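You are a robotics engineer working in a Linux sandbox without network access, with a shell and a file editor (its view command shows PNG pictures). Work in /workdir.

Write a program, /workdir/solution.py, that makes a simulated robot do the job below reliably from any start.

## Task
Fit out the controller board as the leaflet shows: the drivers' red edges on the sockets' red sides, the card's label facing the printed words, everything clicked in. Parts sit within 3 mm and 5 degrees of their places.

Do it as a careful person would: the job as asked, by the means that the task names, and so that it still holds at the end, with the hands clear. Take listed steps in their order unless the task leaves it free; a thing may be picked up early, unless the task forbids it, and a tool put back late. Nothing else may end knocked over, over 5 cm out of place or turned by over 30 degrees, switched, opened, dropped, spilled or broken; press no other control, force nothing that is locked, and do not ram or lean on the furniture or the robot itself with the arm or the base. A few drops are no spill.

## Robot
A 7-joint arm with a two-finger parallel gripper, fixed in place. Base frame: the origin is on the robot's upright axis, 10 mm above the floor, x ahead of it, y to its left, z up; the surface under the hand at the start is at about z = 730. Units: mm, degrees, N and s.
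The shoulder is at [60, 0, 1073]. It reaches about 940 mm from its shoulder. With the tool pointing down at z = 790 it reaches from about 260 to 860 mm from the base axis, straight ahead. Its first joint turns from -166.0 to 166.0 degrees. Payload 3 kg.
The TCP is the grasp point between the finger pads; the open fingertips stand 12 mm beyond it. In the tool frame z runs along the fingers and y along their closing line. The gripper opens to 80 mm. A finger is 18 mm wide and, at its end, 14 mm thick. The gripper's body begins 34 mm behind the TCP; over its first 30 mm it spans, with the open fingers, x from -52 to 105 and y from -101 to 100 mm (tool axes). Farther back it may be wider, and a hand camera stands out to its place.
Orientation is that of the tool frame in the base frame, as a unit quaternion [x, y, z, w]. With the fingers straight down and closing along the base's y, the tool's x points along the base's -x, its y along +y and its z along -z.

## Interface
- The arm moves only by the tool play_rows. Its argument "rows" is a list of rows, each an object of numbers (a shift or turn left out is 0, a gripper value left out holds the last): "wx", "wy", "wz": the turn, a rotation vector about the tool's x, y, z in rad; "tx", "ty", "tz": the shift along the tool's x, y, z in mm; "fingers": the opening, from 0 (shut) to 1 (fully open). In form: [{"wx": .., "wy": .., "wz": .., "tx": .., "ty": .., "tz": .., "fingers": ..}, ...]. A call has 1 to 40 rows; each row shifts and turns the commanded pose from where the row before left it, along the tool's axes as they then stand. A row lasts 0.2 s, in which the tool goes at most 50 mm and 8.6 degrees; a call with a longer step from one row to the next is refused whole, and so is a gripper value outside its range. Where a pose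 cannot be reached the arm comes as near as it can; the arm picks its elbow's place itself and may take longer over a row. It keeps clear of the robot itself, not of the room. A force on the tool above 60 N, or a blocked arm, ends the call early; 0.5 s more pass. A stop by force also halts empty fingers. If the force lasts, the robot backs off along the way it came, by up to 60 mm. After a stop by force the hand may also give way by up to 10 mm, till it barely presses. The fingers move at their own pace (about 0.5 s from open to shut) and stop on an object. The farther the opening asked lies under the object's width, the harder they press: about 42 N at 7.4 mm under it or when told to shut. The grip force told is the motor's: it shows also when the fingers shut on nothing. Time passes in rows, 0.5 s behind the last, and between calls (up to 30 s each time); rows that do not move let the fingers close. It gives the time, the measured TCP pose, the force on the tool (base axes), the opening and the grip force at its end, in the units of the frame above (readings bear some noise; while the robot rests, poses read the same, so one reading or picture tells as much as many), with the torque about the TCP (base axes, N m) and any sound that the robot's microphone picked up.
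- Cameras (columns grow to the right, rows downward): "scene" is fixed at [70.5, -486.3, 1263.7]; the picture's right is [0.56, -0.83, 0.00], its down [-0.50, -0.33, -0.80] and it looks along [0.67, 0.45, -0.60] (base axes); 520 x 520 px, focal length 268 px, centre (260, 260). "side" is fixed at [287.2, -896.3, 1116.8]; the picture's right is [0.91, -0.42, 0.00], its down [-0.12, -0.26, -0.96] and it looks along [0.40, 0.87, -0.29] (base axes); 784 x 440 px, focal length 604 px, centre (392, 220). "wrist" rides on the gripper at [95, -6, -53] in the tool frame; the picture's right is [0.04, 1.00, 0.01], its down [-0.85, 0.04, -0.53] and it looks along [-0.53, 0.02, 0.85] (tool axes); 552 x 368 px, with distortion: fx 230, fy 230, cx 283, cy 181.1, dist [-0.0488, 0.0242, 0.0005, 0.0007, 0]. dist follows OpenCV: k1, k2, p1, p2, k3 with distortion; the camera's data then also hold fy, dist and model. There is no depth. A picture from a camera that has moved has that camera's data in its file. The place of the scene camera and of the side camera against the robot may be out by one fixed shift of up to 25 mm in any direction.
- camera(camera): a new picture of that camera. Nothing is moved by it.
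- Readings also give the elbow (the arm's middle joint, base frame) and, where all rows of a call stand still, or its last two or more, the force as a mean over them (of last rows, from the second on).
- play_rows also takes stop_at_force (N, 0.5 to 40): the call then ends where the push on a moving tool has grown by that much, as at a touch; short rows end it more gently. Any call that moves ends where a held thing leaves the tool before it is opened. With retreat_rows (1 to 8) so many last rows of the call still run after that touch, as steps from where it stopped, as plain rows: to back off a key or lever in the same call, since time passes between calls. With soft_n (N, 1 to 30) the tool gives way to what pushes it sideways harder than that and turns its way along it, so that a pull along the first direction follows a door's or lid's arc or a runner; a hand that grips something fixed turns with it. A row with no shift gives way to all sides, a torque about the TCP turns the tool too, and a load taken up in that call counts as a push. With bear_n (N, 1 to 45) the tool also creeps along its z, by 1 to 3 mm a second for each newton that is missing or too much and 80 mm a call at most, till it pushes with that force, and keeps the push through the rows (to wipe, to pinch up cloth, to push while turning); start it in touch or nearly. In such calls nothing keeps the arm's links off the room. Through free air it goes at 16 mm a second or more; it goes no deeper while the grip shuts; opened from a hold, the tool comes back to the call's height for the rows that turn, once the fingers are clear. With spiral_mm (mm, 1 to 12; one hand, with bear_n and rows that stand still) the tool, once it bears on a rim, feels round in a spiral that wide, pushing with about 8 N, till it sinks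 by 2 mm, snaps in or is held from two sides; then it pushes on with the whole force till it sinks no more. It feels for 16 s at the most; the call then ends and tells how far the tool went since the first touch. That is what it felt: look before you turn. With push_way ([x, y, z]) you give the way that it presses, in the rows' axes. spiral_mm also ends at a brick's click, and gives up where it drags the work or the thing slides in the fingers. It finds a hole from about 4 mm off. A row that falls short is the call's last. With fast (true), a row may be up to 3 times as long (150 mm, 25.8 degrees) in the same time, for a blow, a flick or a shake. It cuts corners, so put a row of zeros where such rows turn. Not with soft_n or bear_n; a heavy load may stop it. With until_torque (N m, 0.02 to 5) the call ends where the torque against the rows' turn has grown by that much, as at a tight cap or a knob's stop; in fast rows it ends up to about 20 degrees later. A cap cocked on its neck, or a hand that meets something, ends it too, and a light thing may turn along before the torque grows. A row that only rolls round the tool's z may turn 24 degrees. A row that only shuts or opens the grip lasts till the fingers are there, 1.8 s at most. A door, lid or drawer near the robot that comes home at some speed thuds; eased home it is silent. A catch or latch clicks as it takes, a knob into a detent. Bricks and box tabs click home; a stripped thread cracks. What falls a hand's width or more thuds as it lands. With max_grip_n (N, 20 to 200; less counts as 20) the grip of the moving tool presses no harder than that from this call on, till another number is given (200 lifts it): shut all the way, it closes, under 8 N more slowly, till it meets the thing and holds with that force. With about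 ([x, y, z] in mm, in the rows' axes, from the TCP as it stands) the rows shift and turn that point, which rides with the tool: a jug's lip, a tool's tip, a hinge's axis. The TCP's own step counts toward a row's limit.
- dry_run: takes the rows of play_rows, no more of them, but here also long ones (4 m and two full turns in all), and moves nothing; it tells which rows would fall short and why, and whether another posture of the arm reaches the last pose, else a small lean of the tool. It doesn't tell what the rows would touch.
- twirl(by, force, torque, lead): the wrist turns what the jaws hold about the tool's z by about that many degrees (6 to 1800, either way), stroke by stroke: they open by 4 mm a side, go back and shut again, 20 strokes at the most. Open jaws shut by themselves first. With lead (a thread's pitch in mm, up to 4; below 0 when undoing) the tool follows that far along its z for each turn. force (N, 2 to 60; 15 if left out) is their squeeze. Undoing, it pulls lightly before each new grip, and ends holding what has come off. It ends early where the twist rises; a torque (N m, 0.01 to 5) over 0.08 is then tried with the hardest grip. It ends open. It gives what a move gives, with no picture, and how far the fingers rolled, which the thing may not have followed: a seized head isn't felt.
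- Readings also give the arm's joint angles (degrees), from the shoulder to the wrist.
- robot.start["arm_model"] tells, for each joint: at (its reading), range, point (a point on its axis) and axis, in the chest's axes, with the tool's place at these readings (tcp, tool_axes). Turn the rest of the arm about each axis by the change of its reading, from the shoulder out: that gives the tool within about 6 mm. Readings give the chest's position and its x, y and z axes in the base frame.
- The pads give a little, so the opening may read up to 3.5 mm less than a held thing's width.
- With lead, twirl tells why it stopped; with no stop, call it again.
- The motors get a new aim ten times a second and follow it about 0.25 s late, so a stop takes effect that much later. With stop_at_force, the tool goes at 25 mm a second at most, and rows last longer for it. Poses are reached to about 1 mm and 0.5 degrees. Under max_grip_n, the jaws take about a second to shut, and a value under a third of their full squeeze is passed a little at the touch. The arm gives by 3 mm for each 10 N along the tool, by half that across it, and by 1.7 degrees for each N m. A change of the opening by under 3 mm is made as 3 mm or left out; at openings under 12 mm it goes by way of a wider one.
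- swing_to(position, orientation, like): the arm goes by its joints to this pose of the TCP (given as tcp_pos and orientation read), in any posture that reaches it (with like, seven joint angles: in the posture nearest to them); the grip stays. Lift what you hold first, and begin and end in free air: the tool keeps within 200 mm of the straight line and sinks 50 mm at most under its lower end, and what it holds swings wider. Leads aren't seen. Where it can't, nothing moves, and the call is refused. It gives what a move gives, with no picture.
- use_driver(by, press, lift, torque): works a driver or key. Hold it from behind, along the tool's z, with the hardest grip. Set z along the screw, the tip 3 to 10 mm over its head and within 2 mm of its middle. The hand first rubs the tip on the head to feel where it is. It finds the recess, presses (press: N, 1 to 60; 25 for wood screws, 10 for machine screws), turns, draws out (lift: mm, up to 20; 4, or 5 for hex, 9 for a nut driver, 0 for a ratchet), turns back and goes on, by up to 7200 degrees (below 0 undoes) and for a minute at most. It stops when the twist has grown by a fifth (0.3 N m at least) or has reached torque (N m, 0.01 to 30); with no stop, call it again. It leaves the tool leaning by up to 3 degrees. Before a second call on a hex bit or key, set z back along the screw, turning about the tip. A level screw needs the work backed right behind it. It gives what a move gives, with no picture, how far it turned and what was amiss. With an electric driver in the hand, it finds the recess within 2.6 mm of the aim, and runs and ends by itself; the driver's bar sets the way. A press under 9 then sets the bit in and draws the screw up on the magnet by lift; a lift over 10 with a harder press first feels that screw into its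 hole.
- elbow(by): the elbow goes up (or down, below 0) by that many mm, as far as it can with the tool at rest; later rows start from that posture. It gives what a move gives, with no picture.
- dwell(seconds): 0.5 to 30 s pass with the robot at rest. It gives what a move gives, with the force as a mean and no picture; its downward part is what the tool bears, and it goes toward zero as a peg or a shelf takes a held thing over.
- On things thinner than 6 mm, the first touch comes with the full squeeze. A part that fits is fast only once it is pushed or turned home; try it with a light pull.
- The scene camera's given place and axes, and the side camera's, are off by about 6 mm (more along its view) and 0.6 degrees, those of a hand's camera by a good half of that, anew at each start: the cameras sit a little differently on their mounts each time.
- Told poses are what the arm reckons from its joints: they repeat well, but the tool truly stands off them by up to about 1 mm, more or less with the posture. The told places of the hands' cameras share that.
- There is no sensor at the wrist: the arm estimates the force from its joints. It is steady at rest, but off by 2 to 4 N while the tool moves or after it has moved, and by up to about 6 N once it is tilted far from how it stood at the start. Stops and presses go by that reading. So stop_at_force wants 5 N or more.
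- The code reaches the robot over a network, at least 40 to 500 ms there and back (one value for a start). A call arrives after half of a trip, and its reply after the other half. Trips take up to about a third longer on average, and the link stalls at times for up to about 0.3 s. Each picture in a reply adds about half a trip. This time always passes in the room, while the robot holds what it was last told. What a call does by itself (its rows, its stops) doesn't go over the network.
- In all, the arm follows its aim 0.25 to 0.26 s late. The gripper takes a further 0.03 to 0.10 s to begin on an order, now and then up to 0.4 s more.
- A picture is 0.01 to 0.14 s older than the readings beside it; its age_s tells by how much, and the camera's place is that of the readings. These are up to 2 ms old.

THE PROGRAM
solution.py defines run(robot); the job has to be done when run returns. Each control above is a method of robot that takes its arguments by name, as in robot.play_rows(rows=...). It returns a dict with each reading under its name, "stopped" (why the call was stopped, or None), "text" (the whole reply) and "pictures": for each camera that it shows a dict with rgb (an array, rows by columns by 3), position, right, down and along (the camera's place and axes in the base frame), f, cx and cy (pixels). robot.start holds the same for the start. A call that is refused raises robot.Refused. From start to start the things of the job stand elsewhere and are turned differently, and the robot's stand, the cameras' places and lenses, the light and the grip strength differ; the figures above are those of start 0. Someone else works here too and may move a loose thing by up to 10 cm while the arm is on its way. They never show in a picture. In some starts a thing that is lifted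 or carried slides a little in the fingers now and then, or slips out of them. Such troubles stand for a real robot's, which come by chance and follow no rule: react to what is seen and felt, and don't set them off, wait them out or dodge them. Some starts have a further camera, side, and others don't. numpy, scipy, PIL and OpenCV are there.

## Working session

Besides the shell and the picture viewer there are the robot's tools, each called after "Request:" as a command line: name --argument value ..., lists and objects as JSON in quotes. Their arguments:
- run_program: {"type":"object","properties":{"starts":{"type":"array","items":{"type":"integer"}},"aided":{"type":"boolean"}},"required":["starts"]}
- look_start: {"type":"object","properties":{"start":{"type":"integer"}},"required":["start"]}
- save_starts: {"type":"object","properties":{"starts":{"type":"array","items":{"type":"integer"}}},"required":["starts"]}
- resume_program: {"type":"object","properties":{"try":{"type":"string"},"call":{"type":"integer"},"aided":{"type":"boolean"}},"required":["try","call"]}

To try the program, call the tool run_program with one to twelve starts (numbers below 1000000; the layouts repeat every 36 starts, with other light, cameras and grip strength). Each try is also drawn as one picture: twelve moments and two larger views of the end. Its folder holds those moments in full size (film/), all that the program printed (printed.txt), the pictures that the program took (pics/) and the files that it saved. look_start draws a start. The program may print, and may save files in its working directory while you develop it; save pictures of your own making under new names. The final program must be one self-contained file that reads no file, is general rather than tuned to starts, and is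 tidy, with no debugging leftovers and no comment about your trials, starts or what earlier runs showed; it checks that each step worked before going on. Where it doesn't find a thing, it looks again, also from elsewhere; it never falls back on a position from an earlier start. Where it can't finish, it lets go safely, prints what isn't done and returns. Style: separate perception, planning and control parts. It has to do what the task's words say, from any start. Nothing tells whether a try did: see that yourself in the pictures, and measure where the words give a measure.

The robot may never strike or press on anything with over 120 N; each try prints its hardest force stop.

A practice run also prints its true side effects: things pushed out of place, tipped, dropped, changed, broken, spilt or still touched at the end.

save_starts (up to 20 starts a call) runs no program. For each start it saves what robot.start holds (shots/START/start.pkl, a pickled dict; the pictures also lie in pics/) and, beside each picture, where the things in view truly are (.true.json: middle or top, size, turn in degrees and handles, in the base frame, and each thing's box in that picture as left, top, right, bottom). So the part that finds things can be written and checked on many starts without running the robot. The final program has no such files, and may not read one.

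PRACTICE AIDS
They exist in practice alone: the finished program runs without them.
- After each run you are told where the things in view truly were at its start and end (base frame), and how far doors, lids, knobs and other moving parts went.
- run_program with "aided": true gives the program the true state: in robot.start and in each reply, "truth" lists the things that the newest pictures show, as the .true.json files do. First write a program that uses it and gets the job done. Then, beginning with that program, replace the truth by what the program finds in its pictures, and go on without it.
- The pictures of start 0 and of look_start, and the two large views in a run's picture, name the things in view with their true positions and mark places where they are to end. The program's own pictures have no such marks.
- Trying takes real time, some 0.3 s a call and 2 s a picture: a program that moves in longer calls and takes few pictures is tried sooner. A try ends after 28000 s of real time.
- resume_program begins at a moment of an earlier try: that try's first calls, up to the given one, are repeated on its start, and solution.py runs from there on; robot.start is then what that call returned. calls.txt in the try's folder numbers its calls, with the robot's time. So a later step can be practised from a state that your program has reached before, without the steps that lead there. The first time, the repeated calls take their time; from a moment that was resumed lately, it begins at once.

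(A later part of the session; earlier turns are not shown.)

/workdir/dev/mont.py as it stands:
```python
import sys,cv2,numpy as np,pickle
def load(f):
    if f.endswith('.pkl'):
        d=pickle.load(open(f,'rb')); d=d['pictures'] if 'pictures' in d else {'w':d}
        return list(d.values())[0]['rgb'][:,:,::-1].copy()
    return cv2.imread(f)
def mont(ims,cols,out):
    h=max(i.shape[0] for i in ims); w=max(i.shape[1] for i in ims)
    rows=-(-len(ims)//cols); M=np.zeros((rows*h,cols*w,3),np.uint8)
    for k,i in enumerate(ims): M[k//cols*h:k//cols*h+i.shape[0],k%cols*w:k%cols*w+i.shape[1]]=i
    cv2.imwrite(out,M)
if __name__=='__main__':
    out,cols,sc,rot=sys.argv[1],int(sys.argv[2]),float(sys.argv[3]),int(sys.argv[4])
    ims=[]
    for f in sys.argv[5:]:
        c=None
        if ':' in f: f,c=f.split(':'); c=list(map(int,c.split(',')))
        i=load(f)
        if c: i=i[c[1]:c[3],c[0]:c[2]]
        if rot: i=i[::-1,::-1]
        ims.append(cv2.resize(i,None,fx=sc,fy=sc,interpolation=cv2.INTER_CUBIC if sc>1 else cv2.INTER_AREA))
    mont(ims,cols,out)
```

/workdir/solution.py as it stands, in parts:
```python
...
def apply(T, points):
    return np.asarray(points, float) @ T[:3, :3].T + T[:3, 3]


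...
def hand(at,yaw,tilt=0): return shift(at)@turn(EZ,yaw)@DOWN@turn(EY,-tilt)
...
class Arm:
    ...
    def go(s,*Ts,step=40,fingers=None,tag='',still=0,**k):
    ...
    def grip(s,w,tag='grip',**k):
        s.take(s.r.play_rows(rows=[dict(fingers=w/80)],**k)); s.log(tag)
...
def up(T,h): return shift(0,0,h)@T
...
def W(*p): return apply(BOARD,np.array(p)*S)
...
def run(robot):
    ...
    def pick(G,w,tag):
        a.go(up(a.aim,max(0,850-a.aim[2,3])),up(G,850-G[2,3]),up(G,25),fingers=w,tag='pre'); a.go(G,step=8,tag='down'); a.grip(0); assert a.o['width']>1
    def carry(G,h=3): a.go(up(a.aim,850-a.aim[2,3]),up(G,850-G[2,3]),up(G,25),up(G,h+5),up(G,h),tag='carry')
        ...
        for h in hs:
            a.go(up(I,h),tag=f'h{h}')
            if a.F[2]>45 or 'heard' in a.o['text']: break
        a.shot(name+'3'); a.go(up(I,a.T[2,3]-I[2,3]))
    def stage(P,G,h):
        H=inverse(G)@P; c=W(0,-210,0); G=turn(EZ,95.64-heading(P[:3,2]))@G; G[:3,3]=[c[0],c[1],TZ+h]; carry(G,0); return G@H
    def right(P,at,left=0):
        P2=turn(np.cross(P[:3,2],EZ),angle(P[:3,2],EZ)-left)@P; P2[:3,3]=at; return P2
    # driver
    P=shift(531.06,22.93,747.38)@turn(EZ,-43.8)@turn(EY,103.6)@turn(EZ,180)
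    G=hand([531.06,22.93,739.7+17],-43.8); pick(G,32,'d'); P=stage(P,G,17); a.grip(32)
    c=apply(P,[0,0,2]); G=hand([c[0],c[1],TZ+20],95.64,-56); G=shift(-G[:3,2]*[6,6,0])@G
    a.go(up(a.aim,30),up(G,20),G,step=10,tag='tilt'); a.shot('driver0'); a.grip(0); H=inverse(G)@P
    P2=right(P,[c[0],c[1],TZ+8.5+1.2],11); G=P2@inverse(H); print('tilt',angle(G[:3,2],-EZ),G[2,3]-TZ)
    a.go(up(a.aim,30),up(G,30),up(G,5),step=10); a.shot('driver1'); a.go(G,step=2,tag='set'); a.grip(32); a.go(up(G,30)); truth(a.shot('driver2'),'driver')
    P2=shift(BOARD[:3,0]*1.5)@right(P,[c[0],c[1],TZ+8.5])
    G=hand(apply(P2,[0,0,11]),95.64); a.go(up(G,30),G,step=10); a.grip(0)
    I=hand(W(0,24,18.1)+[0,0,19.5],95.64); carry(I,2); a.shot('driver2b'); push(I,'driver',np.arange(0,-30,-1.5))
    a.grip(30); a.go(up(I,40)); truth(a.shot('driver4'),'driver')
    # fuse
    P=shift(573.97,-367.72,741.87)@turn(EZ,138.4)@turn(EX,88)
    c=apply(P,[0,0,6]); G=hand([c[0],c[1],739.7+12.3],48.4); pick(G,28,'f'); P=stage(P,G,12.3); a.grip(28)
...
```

View /workdir/start0/pics/000_scene.png

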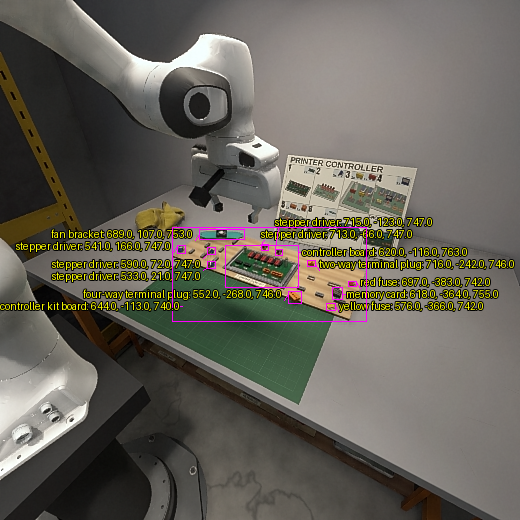

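View /workdir/start0/pics/000_wrist.png

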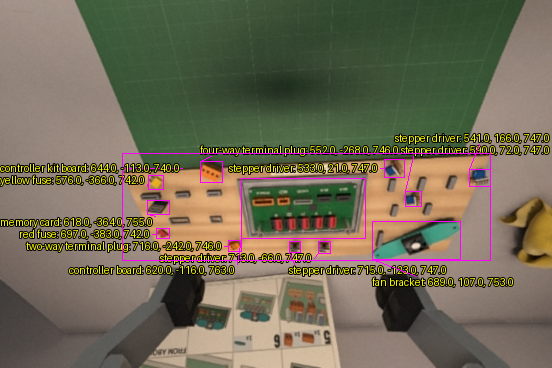

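```bash
cd /workdir && cat shots/0/pics/*wrist.true.json | head -c 5000; echo; ls shots/0/pics runs/010_start0 runs/010_start0/*/ runs/004_start0 runs/007_start0; cat runs/010_start0/printed.txt; cat runs/010_start0/calls.txt | cut -c1-150
```

```text
{"time_s": 0.0, "things": [{"name": "stepper driver", "centre": [590.0, 72.0, 747.0], "size": [15.0, 20.0, 23.0], "yaw": -66.0, "tilt": 104, "foot_top_z": [736.0, 757.0], "box": [405, 191, 421, 206]}, {"name": "stepper driver", "centre": [533.0, 21.0, 747.0], "size": [15.0, 20.0, 23.0], "yaw": -44.0, "tilt": 104, "foot_top_z": [736.0, 757.0], "box": [384, 159, 404, 177]}, {"name": "stepper driver", "centre": [541.0, 166.0, 747.0], "size": [15.0, 20.0, 23.0], "yaw": -162.0, "tilt": 104, "foot_top_z": [736.0, 757.0], "box": [469, 169, 490, 186]}, {"name": "stepper driver", "centre": [713.0, -66.0, 747.0], "size": [15.0, 20.0, 23.0], "yaw": -6.0, "tilt": 104, "foot_top_z": [736.0, 757.0], "box": [318, 241, 330, 253]}, {"name": "stepper driver", "centre": [715.0, -123.0, 747.0], "size": [15.0, 20.0, 23.0], "yaw": -1.0, "tilt": 104, "foot_top_z": [736.0, 757.0], "box": [289, 241, 300, 252]}, {"name": "red fuse", "centre": [697.0, -383.0, 742.0], "size": [19.0, 5.0, 19.0], "yaw": -145.0, "tilt": 88, "foot_top_z": [739.0, 745.0], "box": [156, 228, 169, 238]}, {"name": "yellow fuse", "centre": [576.0, -366.0, 742.0], "size": [19.0, 5.0, 19.0], "yaw": 138.0, "tilt": 88, "foot_top_z": [739.0, 745.0], "box": [148, 175, 163, 189]}, {"name": "memory card", "centre": [618.0, -364.0, 755.0], "size": [24.0, 2.0, 32.0], "yaw": -97.0, "tilt": 0, "foot_top_z": [739.0, 771.0], "box": [147, 200, 169, 214]}, {"name": "two-way terminal plug", "centre": [716.0, -242.0, 746.0], "size": [15.0, 13.0, 22.0], "yaw": 22.0, "tilt": 90, "foot_top_z": [739.0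, 752.0], "box": [228, 240, 241, 251]}, {"name": "four-way terminal plug", "centre": [552.0, -268.0, 746.0], "size": [30.0, 13.0, 22.0], "yaw": -116.0, "tilt": 90, "foot_top_z": [739.0, 752.0], "box": [200, 161, 222, 182]}, {"name": "fan bracket", "centre": [689.0, 107.0, 753.0], "size": [163.0, 44.0, 14.0], "yaw": 129.0, "tilt": 6, "foot_top_z": [739.0, 768.0], "box": [372, 221, 460, 259]}, {"name": "controller board", "centre": [620.0, -116.0, 763.0], "size": [199.0, 115.0, 47.0], "yaw": -84.0, "tilt": 0, "foot_top_z": [739.0, 786.0], "box": [241, 178, 365, 238]}, {"name": "controller kit board", "centre": [644.0, -113.0, 740.0], "size": [596.0, 219.0, 19.0], "yaw": -84.0, "tilt": 0, "foot_top_z": [730.0, 749.0], "box": [122, 153, 490, 260]}]}
runs/004_start0:
board0.pkl
board1.pkl
calls.txt
film
film.png
leaf0.pkl
leaf1.pkl
leaf2.pkl
leaf3.pkl
leaf4.pkl
left.pkl
pics
printed.txt
right.pkl
solution.py

runs/007_start0:
b0.pkl
b1.pkl
b2.pkl
b3.pkl
b4.pkl
b5.pkl
b6.pkl
b7.pkl
b8.pkl
b9.pkl
c0.pkl
c1.pkl
calls.txt
d0.pkl
d1.pkl
d2.pkl
d3.pkl
d4.pkl
d5.pkl
f0.pkl
f1.pkl
film
film.png
l0.pkl
n0.pkl
n1.pkl
p0.pkl
p1.pkl
p2.pkl
p3.pkl
pics
printed.txt
q1.pkl
r0.pkl
solution.py

runs/010_start0:
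calls.txt
driver0.pkl
driver1.pkl
film
film.png
pics
printed.txt
solution.py

runs/010_start0/film/:
00_0s.png
01_0s.png
02_6s.png
03_6s.png
04_12s.png
05_12s.png
06_18s.png
07_18s.png
08_23s.png
09_23s.png
10_24s.png
11_24s.png

runs/010_start0/pics/:
000_scene.json
000_scene.png
000_side.json
000_side.png
000_wrist.json
000_wrist.png
009_wrist.json
009_wrist.png
013_wrist.json
013_wrist.png

shots/0/pics:
000_scene.json
000_scene.png
000_scene.true.json
000_side.json
000_side.png
000_side.true.json
000_wrist.json
000_wrist.png
000_wrist.true.json
pre 2.9 z 781.9 err [0.14 0.47 0.2 ] F [-0.6, 0.3, 0.6] w 32.2 0.1 
down 4.5 z 756.1 err [-0.06  0.37 -0.6 ] F [0.2, 0.5, 1.3] w 32.2 0.0 
grip 5.7 z 756.3 err [-0.06  0.37 -0.4 ] F [0.2, 0.4, 1.4] w 19.4 42.4 
carry 11.9 z 747.6 err [-0.19  0.53 -0.1 ] F [-0.5, 0.7, 1.2] w 19.4 42.1 
grip 13.1 z 747.7 err [-0.19  0.63  0.  ] F [-0.5, 0.8, 1.4] w 32.2 0.1 
tilt 16.5 z 750.0 err [-0.41  0.15 -0.7 ] F [-4.0, -0.6, 2.7] w 32.2 0.1 
grip 18.2 z 750.1 err [-0.51  0.25 -0.6 ] F [-3.8, -0.8, 2.5] w 19.1 42.3 
tilt 36.599999999999966 16.05215367277151
 23.1 z 751.6 err [ 0.06  0.06 -0.15] F [1.0, 0.5, 2.2] w 19.1 42.5 
Traceback (most recent call last):
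  File "solution.py", line 182, in run
    a.go(up(a.aim,30),up(G,30),up(G,5),step=10); a.shot('driver1'); a.go(G,step=2,tag='set'); a.grip(32); a.go(up(G,30)); truth(a.shot('driver2'),'driver')
                                                                    ~~~~^^^^^^^^^^^^^^^^^^^^
  File "solution.py", line 139, in go
    for T in ps: assert angle(T[:3,2],-EZ)<66 and apply(T,[[95,0,-50],[109,0,-69.5],[-52,0,-47]])[:,2].min()>731.5,T
                        ^^^^^^^^^^^^^^^^^^^^^^^^^^^^^^^^^^^^^^^^^^^^^^^^^^^^^^^^^^^^^^^^^^^^^^^^^^^^^^^^^^^^^^^^^^
AssertionError: [[   0.08   -1.     -0.06  413.64]
 [  -0.8    -0.1     0.59 -147.06]
 [  -0.6     0.     -0.8   746.75]
 [   0.      0.      0.      1.  ]]
1 2.9 s play_rows
2 4.5 s play_rows
3 5.7 s play_rows
4 11.9 s play_rows
5 13.1 s play_rows
6 16.5 s play_rows
7 16.9 s camera
8 18.2 s play_rows
9 23.1 s play_rows
10 23.4 s camera
```

```bash
cd /workdir && sed -i 's/TZ+8.5+1.2\],11)/TZ+8.5+1.5],15)/' solution.py && grep -n "TZ+8.5+1.5" solution.py | cut -c1-120
```

```text
181:    P2=right(P,[c[0],c[1],TZ+8.5+1.5],15); G=P2@inverse(H); print('tilt',angle(G[:3,2],-EZ),G[2,3]-TZ)
```

Request:
run_program --starts '[0]' --aided true

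```text
start 0: the program crashed; ended at 52 s after 32 calls; force stops 0; side effects: controller board is still touched; picture: runs/011_start0/film.png
truly, at the start (base frame, mm): stepper driver middle [590.0, 72.0, 747.0], turned -66.0 degrees; stepper driver middle [533.0, 21.0, 747.0], turned -44.0 degrees; stepper driver middle [541.0, 166.0, 747.0], turned -162.0 degrees; stepper driver middle [713.0, -66.0, 747.0], turned -6.0 degrees; stepper driver middle [715.0, -123.0, 747.0], turned -1.0 degrees; red fuse middle [697.0, -383.0, 742.0], turned -145.0 degrees; yellow fuse middle [576.0, -366.0, 742.0], turned 138.0 degrees; memory card middle [618.0, -364.0, 755.0], turned -97.0 degrees; two-way terminal plug middle [716.0, -242.0, 746.0], turned 22.0 degrees; four-way terminal plug middle [552.0, -268.0, 746.0], turned -116.0 degrees; fan bracket middle [689.0, 107.0, 753.0], turned 129.0 degrees; controller board middle [620.0, -116.0, 763.0], turned -84.0 degrees; controller kit board middle [644.0, -113.0, 740.0], turned -84.0 degrees
truly, at the end (base frame, mm): stepper driver middle [588.0, 79.0, 747.0], turned -67.0 degrees; stepper driver middle [639.0, -107.0, 763.0], turned -85.0 degrees; stepper driver middle [540.0, 173.0, 747.0], turned -163.0 degrees; stepper driver middle [709.0, -60.0, 747.0], turned -7.0 degrees; stepper driver middle [710.0, -118.0, 747.0], turned -3.0 degrees; red fuse middle [693.0, -381.0, 742.0], turned -146.0 degrees; yellow fuse middle [567.0, -359.0, 742.0], turned 137.0 degrees; memory card middle [606.0, -343.0, 740.0], turned -102.0 degrees; two-way terminal plug middle [709.0, -236.0, 746.0], turned 21.0 degrees; four-way terminal plug middle [545.0, -260.0, 746.0], turned -117.0 degrees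; fan bracket middle [687.0, 112.0, 753.0], turned 128.0 degrees; controller board middle [615.0, -109.0, 763.0], turned -85.0 degrees; controller kit board middle [640.0, -107.0, 740.0], turned -85.0 degrees; controller leaflet middle [936.0, -234.0, 863.0], turned -77.0 degrees
31.0, 753.0]
   TRUE stepper driver [541.0, 166.0, 747.0] -162.0 104 [736.0, 757.0]
   TRUE stepper driver [713.0, -66.0, 747.0] -6.0 104 [736.0, 757.0]
   TRUE stepper driver [715.0, -123.0, 747.0] -1.0 104 [736.0, 757.0]
 29.9 z 750.1 err [-0.65  0.59 -0.1 ] F [-1.7, 0.9, 1.7] w 32.2 0.1 
grip 31.1 z 750.1 err [-0.55  0.69 -0.1 ] F [-1.8, 0.9, 1.7] w 19.1 42.3 
carry 34.5 z 779.3 err [-0.26 -0.32  0.1 ] F [-1.0, -0.5, 2.2] w 19.1 42.0 
h0.0 36.0 z 777.6 err [-0.06 -0.22  0.4 ] F [-0.4, -0.4, 1.7] w 19.1 42.1 
h-1.5 37.0 z 777.1 err [0.14 0.78 1.4 ] F [-0.6, -1.2, 4.3] w 19.1 42.2 
h-3.0 38.0 z 776.7 err [0.24 0.78 2.5 ] F [-2.5, 0.6, 7.2] w 19.1 41.8 
h-4.5 39.1 z 776.2 err [0.34 1.08 3.5 ] F [-2.6, 0.5, 7.8] w 19.1 41.4 
h-6.0 40.1 z 773.1 err [0.14 1.08 1.9 ] F [1.5, 0.2, 2.0] w 19.1 41.9 
h-7.5 41.1 z 771.3 err [-0.36  1.28  1.6 ] F [-3.3, 2.0, 6.5] w 19.1 42.2 ['heard: snap']
 42.6 z 771.3 err [-0.26  1.28  0.  ] F [-2.3, 1.8, 3.9] w 19.1 42.0 
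grip 43.7 z 772.2 err [0.04 0.28 0.9 ] F [-1.1, -0.1, 2.0] w 29.9 0.1 
 44.9 z 817.4 err [-0.56  0.38  0.2 ] F [-1.0, 0.8, 0.0] w 29.9 0.2 
   TRUE stepper driver [590.0, 72.0, 747.0] -66.0 104 [736.0, 757.0]
   TRUE stepper driver [644.0, -114.0, 763.0] -84.0 0 [752.0, 774.0]
   TRUE stepper driver [541.0, 165.0, 747.0] -162.0 104 [736.0, 757.0]
   TRUE stepper driver [713.0, -66.0, 747.0] -6.0 104 [736.0, 757.0]
   TRUE stepper driver [715.0, -123.0, 747.0] -1.0 104 [736.0, 757.0]
pre 48.4 z 777.2 err [-0.15 -0.46  0.2 ] F [-1.9, 0.2, 0.0] w 27.0 0.1 
down 50.5 z 760.6 err [ 1.35 -0.16  8.6 ] F [-5.5, 2.9, 16.0] w 28.4 0.0 
grip 51.7 z 761.0 err [ 2.85 -2.36  9.  ] F [0.4, -1.3, 13.6] w 0.0 32.4 
Traceback (most recent call last):
  File "solution.py", line 189, in run
    c=apply(P,[0,0,6]); G=hand([c[0],c[1],739.7+12.3],48.4); pick(G,28,'f'); P=stage(P,G,12.3); a.grip(28)
                                                             ~~~~^^^^^^^^^^
  File "solution.py", line 165, in pick
    a.go(up(a.aim,max(0,850-a.aim[2,3])),up(G,850-G[2,3]),up(G,25),fingers=w,tag='pre'); a.go(G,step=8,tag='down'); a.grip(0); assert a.o['width']>1
                                                                                                                                      ^^^^^^^^^^^^^^
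AssertionError
```

```bash
cd /workdir && head -16 runs/011_start0/printed.txt; sed -n '/^def run/,$p' runs/008_start0/solution.py; python dev/mont.py /tmp/a.png 3 1.2 1 runs/011_start0/driver{0,1,2,2b,3,4}.pkl
```

```text
pre 2.9 z 781.7 err [0.24 0.77 0.  ] F [-0.4, 0.0, 1.0] w 32.2 0.1 
down 4.5 z 756.2 err [-0.36  0.27 -0.5 ] F [-0.1, 0.9, 1.2] w 32.2 0.0 
grip 5.7 z 756.3 err [-0.26  0.27 -0.4 ] F [-0.2, 0.8, 1.1] w 19.4 42.4 
carry 11.9 z 747.6 err [ 0.01  0.23 -0.1 ] F [-0.7, 0.9, 1.5] w 19.4 42.2 
grip 13.1 z 747.7 err [0.01 0.43 0.  ] F [-0.7, 1.1, 1.4] w 32.2 0.0 
tilt 16.5 z 750.9 err [-1.01  0.25  0.2 ] F [-3.6, -0.8, 2.4] w 32.2 0.1 
grip 18.2 z 750.9 err [-1.01  0.25  0.2 ] F [-3.7, -0.8, 2.0] w 19.1 41.9 
tilt 32.59999999999998 17.217086733622978
 22.9 z 753.0 err [-0.49  0.89  0.08] F [0.4, 0.3, 2.0] w 19.1 42.1 
set 24.8 z 748.0 err [-0.19  0.69  0.08] F [0.8, 1.2, 2.1] w 19.1 41.9 
grip 26.0 z 748.1 err [-0.19  0.69  0.18] F [1.0, 1.3, 2.2] w 32.2 0.1 
 27.0 z 778.6 err [-0.29  0.59  0.68] F [0.8, 0.9, -1.7] w 32.2 0.1 
   TRUE stepper driver [590.0, 72.0, 747.0] -66.0 104 [736.0, 757.0]
   TRUE stepper driver [411.0, -137.0, 742.0] -84.0 0 [731.0, 753.0]
   TRUE stepper driver [541.0, 166.0, 747.0] -162.0 104 [736.0, 757.0]
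   TRUE stepper driver [713.0, -66.0, 747.0] -6.0 104 [736.0, 757.0]
def run(robot):
    a=Arm(robot)
    T=hand([560,-150,830],6); a.go(T,tag='a')
    for i in range(2): a.go(T,tag='same')
    for d in [0.2]*4+[-0.2]*4+[0.5,0.5,-0.5,-0.5,2,-2]:
        T=shift(d,d,0)@T; a.go(T,tag=f'step{d}')
    a.go(up(T,10),T,tag='updown');a.go(up(T,10),T,tag='updown')
    a.go(up(T,10),T,step=3,tag='slow');a.go(up(T,10),T,step=3,tag='slow')
    # card
    G=hand([618.48,-364.24,739.7+32+1],83.6)
    a.go(up(G,40),fingers=14,tag='pre'); a.go(G,step=10,tag='down'); a.shot('c0')
    a.grip(0); a.go(up(G,55),tag='lift'); truth(a.shot('c1'),'card')
    I=hand(W(0,-28,22.6)+[0,0,33],95.64)
    a.go(up(I,32),up(I,3),step=25,tag='over'); truth(a.shot('c2'),'card')
    for h in np.arange(1,-24,-1.5):
        a.go(up(I,h),tag=f'h{h}')
        if a.F[2]>40: break
    truth(a.shot('c3'),'card')
    a.go(up(I,-13),tag='relax'); a.grip(12); a.go(up(I,30)); truth(a.shot('c4'),'card')
```

View /tmp/a.png

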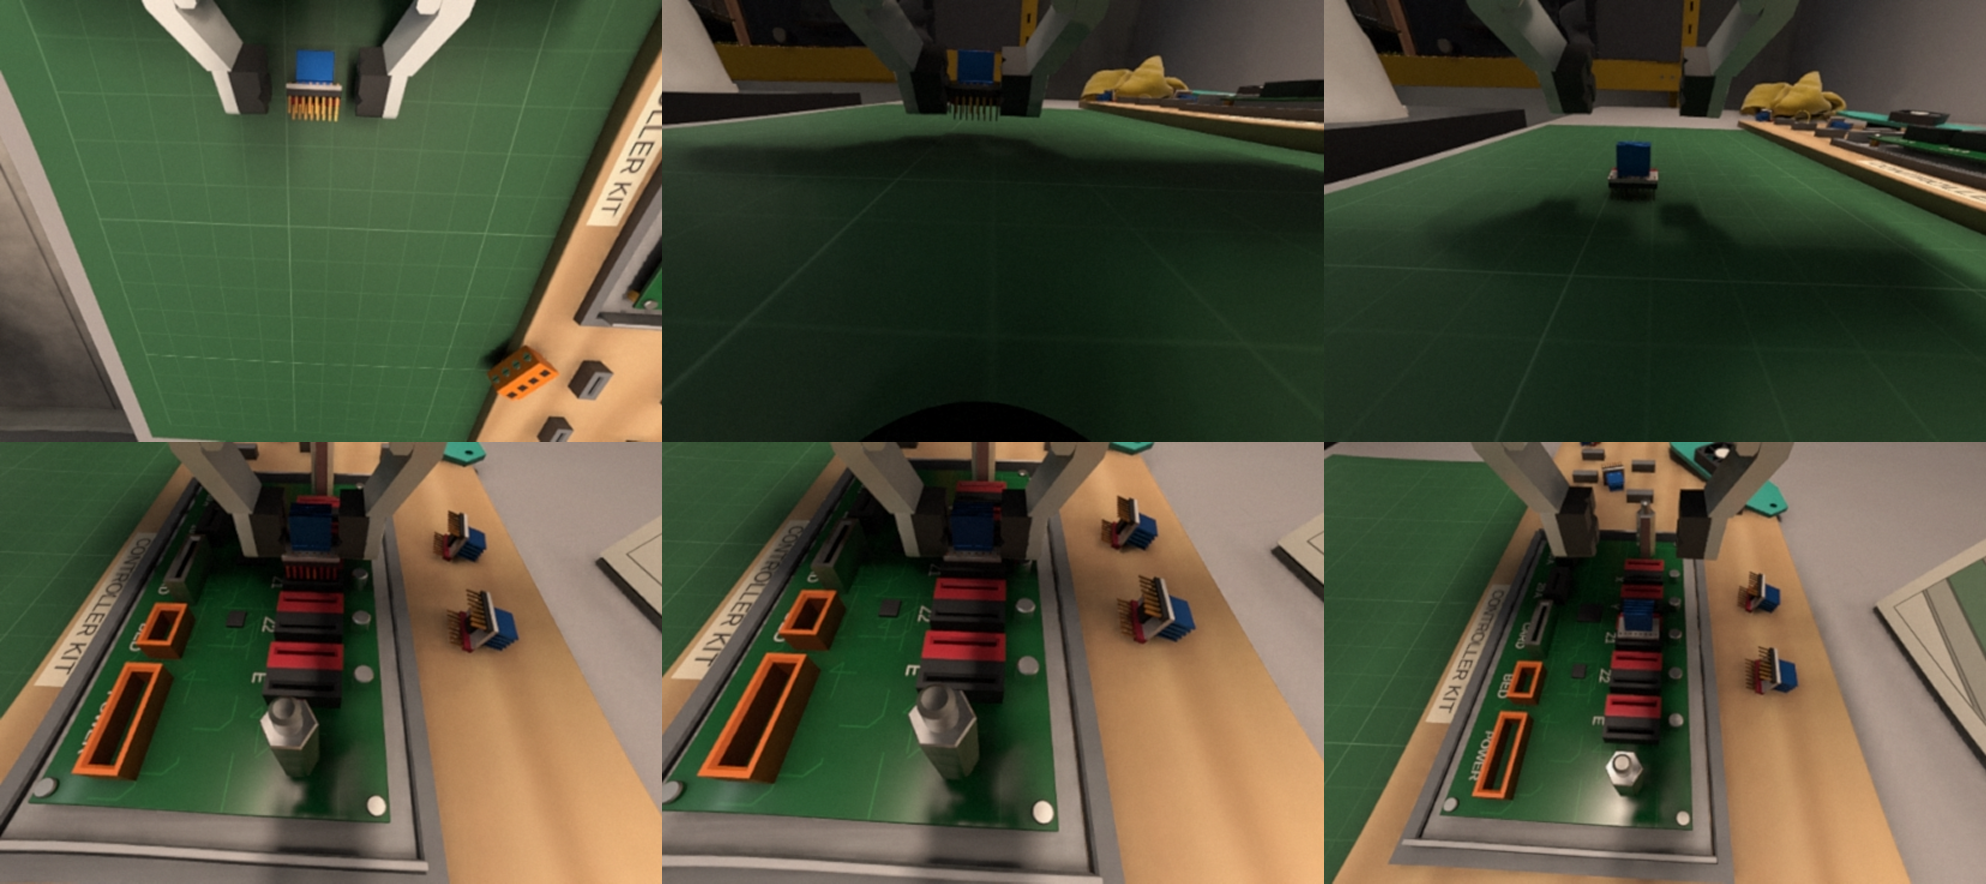

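```bash
cd /workdir && python - <<'E'
s=open('solution.py').read()
i=s.index('    # driver'); j=s.index('    # fuse')
card='''    G=hand([618.48,-364.24,739.7+32+1],83.6); pick(G,14,'c')
    I=hand(W(0,-28,22.6)+[0,0,33],95.64); carry(I,3); a.go(up(I,-16),step=3,tag='card'); a.grip(12); a.go(up(I,30))
'''
s=s[:i]+card+s[j:]
open('solution.py','w').write(s)
E
```

```text
(no output)
```

Request:
run_program --starts '[0]' --aided true

```text
start 0: the program crashed; ended at 21 s after 10 calls; force stops 0; side effects: controller board is still touched; picture: runs/012_start0/film.png
truly, at the start (base frame, mm): stepper driver middle [590.0, 72.0, 747.0], turned -66.0 degrees; stepper driver middle [533.0, 21.0, 747.0], turned -44.0 degrees; stepper driver middle [541.0, 166.0, 747.0], turned -162.0 degrees; stepper driver middle [713.0, -66.0, 747.0], turned -6.0 degrees; stepper driver middle [715.0, -123.0, 747.0], turned -1.0 degrees; red fuse middle [697.0, -383.0, 742.0], turned -145.0 degrees; yellow fuse middle [576.0, -366.0, 742.0], turned 138.0 degrees; memory card middle [618.0, -364.0, 755.0], turned -97.0 degrees; two-way terminal plug middle [716.0, -242.0, 746.0], turned 22.0 degrees; four-way terminal plug middle [552.0, -268.0, 746.0], turned -116.0 degrees; fan bracket middle [689.0, 107.0, 753.0], turned 129.0 degrees; controller board middle [620.0, -116.0, 763.0], turned -84.0 degrees; controller kit board middle [644.0, -113.0, 740.0], turned -84.0 degrees
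truly, at the end (base frame, mm): stepper driver middle [588.0, 80.0, 747.0], turned -67.0 degrees; stepper driver middle [530.0, 30.0, 747.0], turned -46.0 degrees; stepper driver middle [541.0, 174.0, 747.0], turned -163.0 degrees; stepper driver middle [709.0, -60.0, 747.0], turned -7.0 degrees; stepper driver middle [710.0, -117.0, 747.0], turned -3.0 degrees; red fuse middle [690.0, -378.0, 742.0], turned -145.0 degrees; yellow fuse middle [568.0, -359.0, 742.0], turned 137.0 degrees; memory card middle [588.0, -111.0, 765.0], turned -85.0 degrees; two-way terminal plug middle [710.0, -236.0, 746.0], turned 21.0 degrees; four-way terminal plug middle [546.0, -260.0, 746.0], turned -117.0 degrees; fan bracket middle [687.0, 112.0, 753.0], turned 128.0 degrees; controller board middle [616.0, -108.0, 763.0], turned -85.0 degrees; controller kit board middle [640.0, -107.0, 740.0], turned -85.0 degrees; controller leaflet middle [936.0, -234.0, 863.0], turned -77.0 degrees
pre 4.1 z 798.5 err [ 0.42 -0.06  0.8 ] F [0.1, -0.1, 1.6] w 13.9 0.1 
down 5.7 z 772.8 err [0.32 0.04 0.1 ] F [-0.3, -1.1, 1.8] w 13.9 0.1 
grip 6.9 z 773.0 err [0.42 0.14 0.3 ] F [-0.4, -1.2, 2.0] w 1.2 42.4 
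carry 10.2 z 798.6 err [0.08 0.76 0.43] F [-1.5, 0.6, 1.7] w 1.2 42.0 
card 12.4 z 782.4 err [0.38 0.26 3.23] F [-3.7, 1.0, 9.0] w 1.2 41.8 ['heard: snap']
grip 14.0 z 782.4 err [0.38 0.26 3.23] F [-1.6, 0.7, 2.6] w 12.2 0.1 
 15.2 z 825.1 err [-0.52  0.46 -0.07] F [-1.7, 0.6, -0.8] w 12.2 0.0 
pre 18.1 z 777.1 err [0.35 0.04 0.1 ] F [-0.8, 2.7, 0.6] w 28.1 0.0 
down 19.8 z 760.7 err [ 1.05 -0.56  8.7 ] F [-6.1, 6.1, 17.6] w 27.5 0.2 
grip 21.0 z 760.8 err [ 3.15 -2.66  8.8 ] F [-1.3, 0.7, 14.1] w 0.0 29.0 
Traceback (most recent call last):
  File "solution.py", line 180, in run
    c=apply(P,[0,0,6]); G=hand([c[0],c[1],739.7+12.3],48.4); pick(G,28,'f'); P=stage(P,G,12.3); a.grip(28)
                                                             ~~~~^^^^^^^^^^
  File "solution.py", line 165, in pick
    a.go(up(a.aim,max(0,850-a.aim[2,3])),up(G,850-G[2,3]),up(G,25),fingers=w,tag='pre'); a.go(G,step=8,tag='down'); a.grip(0); assert a.o['width']>1
                                                                                                                                      ^^^^^^^^^^^^^^
AssertionError
```

```bash
cd /workdir && python - <<'E'
s=open('solution.py').read()
s=s.replace("c=apply(P,[0,0,6]); G=hand([c[0],c[1],739.7+12.3],48.4); pick(G,28,'f')","c=apply(P,[0,0,2]); G=hand([c[0],c[1],739.7+12.3],48.4); pick(G,23,'f')")
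open('solution.py','w').write(s)
E
```

```text
(no output)
```

Request:
run_program --starts '[0]' --aided true

```text
start 0: the program crashed; ended at 69 s after 42 calls; force stops 1, the hardest at 60 N; side effects: controller fuse20 is still touched; picture: runs/013_start0/film.png
truly, at the start (base frame, mm): stepper driver middle [590.0, 72.0, 747.0], turned -66.0 degrees; stepper driver middle [533.0, 21.0, 747.0], turned -44.0 degrees; stepper driver middle [541.0, 166.0, 747.0], turned -162.0 degrees; stepper driver middle [713.0, -66.0, 747.0], turned -6.0 degrees; stepper driver middle [715.0, -123.0, 747.0], turned -1.0 degrees; red fuse middle [697.0, -383.0, 742.0], turned -145.0 degrees; yellow fuse middle [576.0, -366.0, 742.0], turned 138.0 degrees; memory card middle [618.0, -364.0, 755.0], turned -97.0 degrees; two-way terminal plug middle [716.0, -242.0, 746.0], turned 22.0 degrees; four-way terminal plug middle [552.0, -268.0, 746.0], turned -116.0 degrees; fan bracket middle [689.0, 107.0, 753.0], turned 129.0 degrees; controller board middle [620.0, -116.0, 763.0], turned -84.0 degrees; controller kit board middle [644.0, -113.0, 740.0], turned -84.0 degrees
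truly, at the end (base frame, mm): stepper driver middle [590.0, 72.0, 747.0], turned -66.0 degrees; stepper driver middle [533.0, 21.0, 747.0], turned -44.0 degrees; stepper driver middle [541.0, 165.0, 747.0], turned -162.0 degrees; stepper driver middle [714.0, -66.0, 747.0], turned -6.0 degrees; stepper driver middle [716.0, -123.0, 747.0], turned -1.0 degrees; red fuse middle [698.0, -383.0, 742.0], turned -145.0 degrees; yellow fuse middle [590.0, -83.0, 761.0], turned 96.0 degrees; memory card middle [593.0, -119.0, 765.0], turned -84.0 degrees; two-way terminal plug middle [717.0, -242.0, 746.0], turned 22.0 degrees; four-way terminal plug middle [553.0, -268.0, 746.0], turned -116.0 degrees; fan bracket middle [689.0, 106.0, 753.0], turned 129.0 degrees; controller board middle [621.0, -116.0, 763.0], turned -84.0 degrees; controller kit board middle [644.0, -114.0, 740.0], turned -84.0 degrees; controller leaflet middle [936.0, -234.0, 863.0], turned -77.0 degrees
0.62 0.31 0.54] F [1.8, 1.3, 3.0] w 18.0 42.0 
h-6 42.0 z 759.0 err [0.62 0.01 0.04] F [0.0, 0.7, 3.0] w 18.0 41.9 
grip 43.0 z 759.3 err [ 0.52 -0.19  0.34] F [-1.3, 0.4, 3.1] w 27.8 0.0 
 44.2 z 814.9 err [-0.18  0.11 -0.06] F [0.5, -0.5, 0.1] w 27.8 0.1 
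   TRUE yellow fuse [595.0, -268.0, 750.0] 94.0 0 [741.0, 760.0]
pre 48.9 z 787.2 err [0.38 1.2  0.62] F [-1.8, -0.5, 1.1] w 15.9 0.0 
down 50.5 z 762.0 err [0.08 0.7  0.42] F [0.2, -0.5, 0.2] w 15.9 0.0 
grip 51.7 z 762.2 err [0.08 0.7  0.62] F [0.0, -0.3, 0.0] w 4.1 42.0 
carry 54.9 z 781.6 err [-0.31  0.64  1.02] F [-0.9, 0.4, 2.4] w 4.1 41.8 
h0.0 56.4 z 779.6 err [0.09 0.44 1.02] F [-0.7, 0.4, 3.9] w 4.1 42.4 
h-1.5 57.4 z 779.1 err [0.09 0.34 2.02] F [-1.4, 0.3, 6.8] w 4.1 41.8 
h-3.0 58.5 z 778.8 err [0.19 0.34 3.22] F [-1.9, 0.2, 7.7] w 4.1 42.0 
h-4.5 59.5 z 778.2 err [0.19 0.14 4.12] F [-2.9, 0.0, 10.4] w 4.1 42.3 
h-6.0 60.5 z 777.8 err [0.29 0.04 5.22] F [-4.6, 0.5, 14.8] w 4.1 41.0 
h-7.5 61.5 z 777.6 err [0.29 0.24 6.52] F [-3.9, -0.8, 17.5] w 4.1 41.8 
h-9.0 62.5 z 777.4 err [0.39 0.24 7.82] F [-5.1, -0.8, 20.2] w 4.1 42.0 
h-10.5 63.6 z 777.2 err [0.39 0.24 9.12] F [-5.6, -0.6, 22.5] w 4.1 41.6 
h-12.0 64.6 z 776.0 err [0.69 0.44 9.42] F [-6.2, -0.9, 23.8] w 4.1 41.8 
h-13.5 65.5 z 775.8 err [ 0.79  0.44 10.72] F [-7.9, -0.4, 28.2] w 4.1 41.8 
h-15.0 66.5 z 775.5 err [ 0.79  0.34 11.92] F [-6.4, 0.5, 29.9] w 4.1 42.1 
h-16.5 67.6 z 775.2 err [ 0.69  0.34 13.12] F [-7.9, 0.9, 33.5] w 4.1 42.2 
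h-18.0 68.8 z 772.4 err [ 0.69  0.34 11.82] F [-2.5, 0.0, 5.7] w 4.1 42.1 ['heard: snap', 'stops so far: 1, the hardest at 60 N', 'stopped in row 1: the force on the tool passed its limit at 60 N (the readings are from af']
Traceback (most recent call last):
  File "solution.py", line 189, in run
    I=hand(W(-36,-28,18.6+6.5+14),95.64); carry(I,2); a.shot('fuse2b'); push(I,'fuse',np.arange(0,-30,-1.5))
                                                                        ~~~~^^^^^^^^^^^^^^^^^^^^^^^^^^^^^^^^
  File "solution.py", line 169, in push
    a.go(up(I,h),tag=f'h{h}')
    ~~~~^^^^^^^^^^^^^^^^^^^^^
  File "solution.py", line 144, in go
    assert not o['stopped'] and 'out of reach' not in o['text']
           ^^^^^^^^^^^^^^^^^^^^^^^^^^^^^^^^^^^^^^^^^^^^^^^^^^^^
AssertionError
```

```bash
cd /workdir && sed -n 8,26p runs/013_start0/printed.txt; python dev/mont.py /tmp/a.png 3 2 1 runs/013_start0/fuse{0,1,2,2b}.pkl:130,130,430,368
```

```text
pre 18.0 z 777.7 err [ 0.2  -0.47  0.7 ] F [-1.0, 2.5, 1.8] w 23.2 0.0 
down 19.6 z 752.9 err [0.5  0.13 0.9 ] F [-1.1, 1.8, 0.4] w 23.2 0.1 
grip 20.9 z 752.9 err [0.5  0.13 0.9 ] F [-1.1, 1.6, 0.1] w 17.7 42.3 
carry 24.9 z 743.8 err [0.01 0.03 0.8 ] F [0.5, 1.3, 1.5] w 17.7 41.5 
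grip 25.9 z 743.8 err [-0.09  0.13  0.8 ] F [0.4, 1.5, 0.5] w 27.8 0.0 
tilt 30.0 z 745.1 err [-0.21 -0.53 -0.18] F [-2.6, 0.1, 1.9] w 27.8 0.2 
grip 31.6 z 745.2 err [-0.31 -0.53 -0.08] F [-3.0, 0.3, 2.1] w 18.0 42.3 
tilt 35.85663568894279 5.781676579702417
carry 37.5 z 766.9 err [-0.08  0.11 -0.06] F [-0.9, 1.1, 2.7] w 18.0 42.0 
h0 39.0 z 765.4 err [0.22 0.31 0.44] F [-1.2, 1.3, 2.9] w 18.0 41.7 
h-2 40.0 z 763.6 err [0.82 0.41 0.64] F [0.0, 1.2, 4.4] w 18.0 42.1 
h-4 41.0 z 761.5 err [0.62 0.31 0.54] F [1.8, 1.3, 3.0] w 18.0 42.0 
h-6 42.0 z 759.0 err [0.62 0.01 0.04] F [0.0, 0.7, 3.0] w 18.0 41.9 
grip 43.0 z 759.3 err [ 0.52 -0.19  0.34] F [-1.3, 0.4, 3.1] w 27.8 0.0 
 44.2 z 814.9 err [-0.18  0.11 -0.06] F [0.5, -0.5, 0.1] w 27.8 0.1 
   TRUE yellow fuse [595.0, -268.0, 750.0] 94.0 0 [741.0, 760.0]
pre 48.9 z 787.2 err [0.38 1.2  0.62] F [-1.8, -0.5, 1.1] w 15.9 0.0 
down 50.5 z 762.0 err [0.08 0.7  0.42] F [0.2, -0.5, 0.2] w 15.9 0.0 
grip 51.7 z 762.2 err [0.08 0.7  0.62] F [0.0, -0.3, 0.0] w 4.1 42.0 
```

View /tmp/a.png

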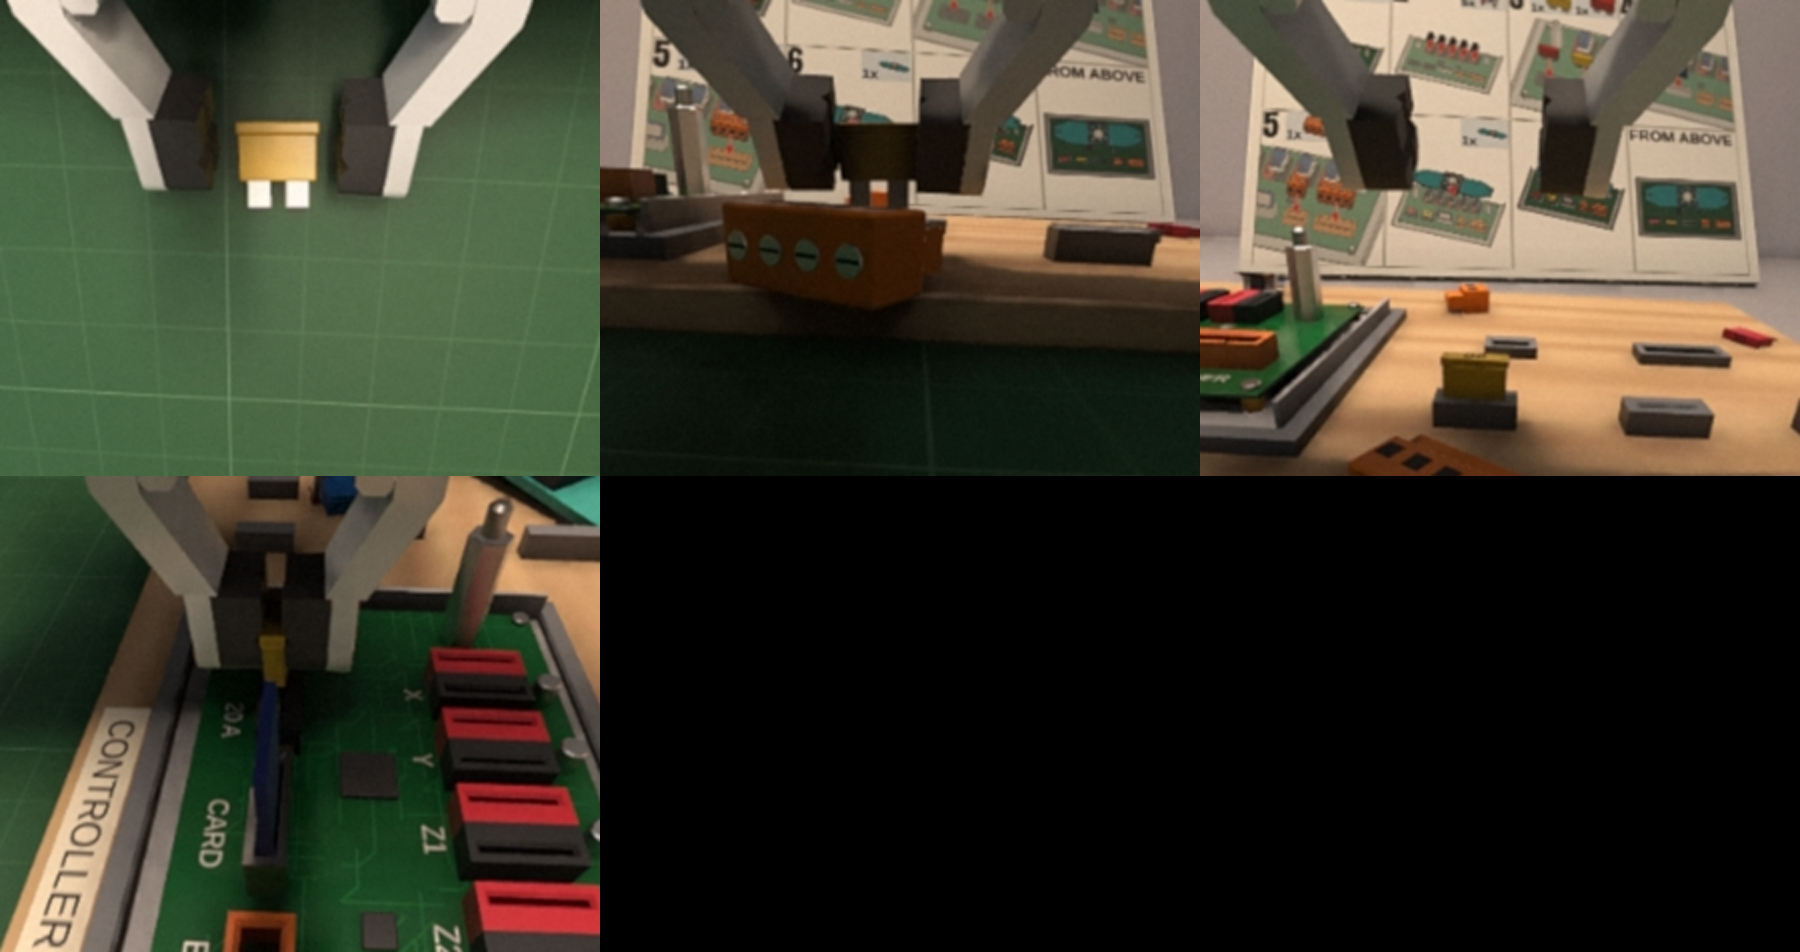

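```bash
cd /workdir && python - <<'E'
s=open('solution.py').read()
i=s.index("    G=hand([618.48"); j=s.index('    # plug')
s=s[:i]+s[j:]
s=s.replace("assert not o['stopped'] and 'out of reach' not in o['text']","assert (not o['stopped'] or tag[:1]=='h') and 'out of reach' not in o['text']")
open('solution.py','w').write(s)
E
```

```text
(no output)
```

Request:
run_program --starts '[0]' --aided true

```text
start 0: the program ran to its end; ended at 84 s after 56 calls; force stops 0; side effects: none; picture: runs/014_start0/film.png
truly, at the start (base frame, mm): stepper driver middle [590.0, 72.0, 747.0], turned -66.0 degrees; stepper driver middle [533.0, 21.0, 747.0], turned -44.0 degrees; stepper driver middle [541.0, 166.0, 747.0], turned -162.0 degrees; stepper driver middle [713.0, -66.0, 747.0], turned -6.0 degrees; stepper driver middle [715.0, -123.0, 747.0], turned -1.0 degrees; red fuse middle [697.0, -383.0, 742.0], turned -145.0 degrees; yellow fuse middle [576.0, -366.0, 742.0], turned 138.0 degrees; memory card middle [618.0, -364.0, 755.0], turned -97.0 degrees; two-way terminal plug middle [716.0, -242.0, 746.0], turned 22.0 degrees; four-way terminal plug middle [552.0, -268.0, 746.0], turned -116.0 degrees; fan bracket middle [689.0, 107.0, 753.0], turned 129.0 degrees; controller board middle [620.0, -116.0, 763.0], turned -84.0 degrees; controller kit board middle [644.0, -113.0, 740.0], turned -84.0 degrees
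truly, at the end (base frame, mm): stepper driver middle [590.0, 72.0, 747.0], turned -66.0 degrees; stepper driver middle [533.0, 21.0, 747.0], turned -44.0 degrees; stepper driver middle [541.0, 166.0, 747.0], turned -162.0 degrees; stepper driver middle [713.0, -66.0, 747.0], turned -6.0 degrees; stepper driver middle [715.0, -123.0, 747.0], turned -1.0 degrees; red fuse middle [697.0, -383.0, 742.0], turned -145.0 degrees; yellow fuse middle [576.0, -366.0, 742.0], turned 138.0 degrees; memory card middle [618.0, -364.0, 755.0], turned -97.0 degrees; two-way terminal plug middle [716.0, -242.0, 746.0], turned 22.0 degrees; four-way terminal plug middle [599.0, -184.0, 761.0], turned 96.0 degrees; fan bracket middle [644.0, -113.0, 786.0], turned 96.0 degrees; controller board middle [620.0, -116.0, 763.0], turned -84.0 degrees; controller kit board middle [644.0, -113.0, 740.0], turned -84.0 degrees; controller leaflet middle [936.0, -234.0, 863.0], turned -77.0 degrees
```

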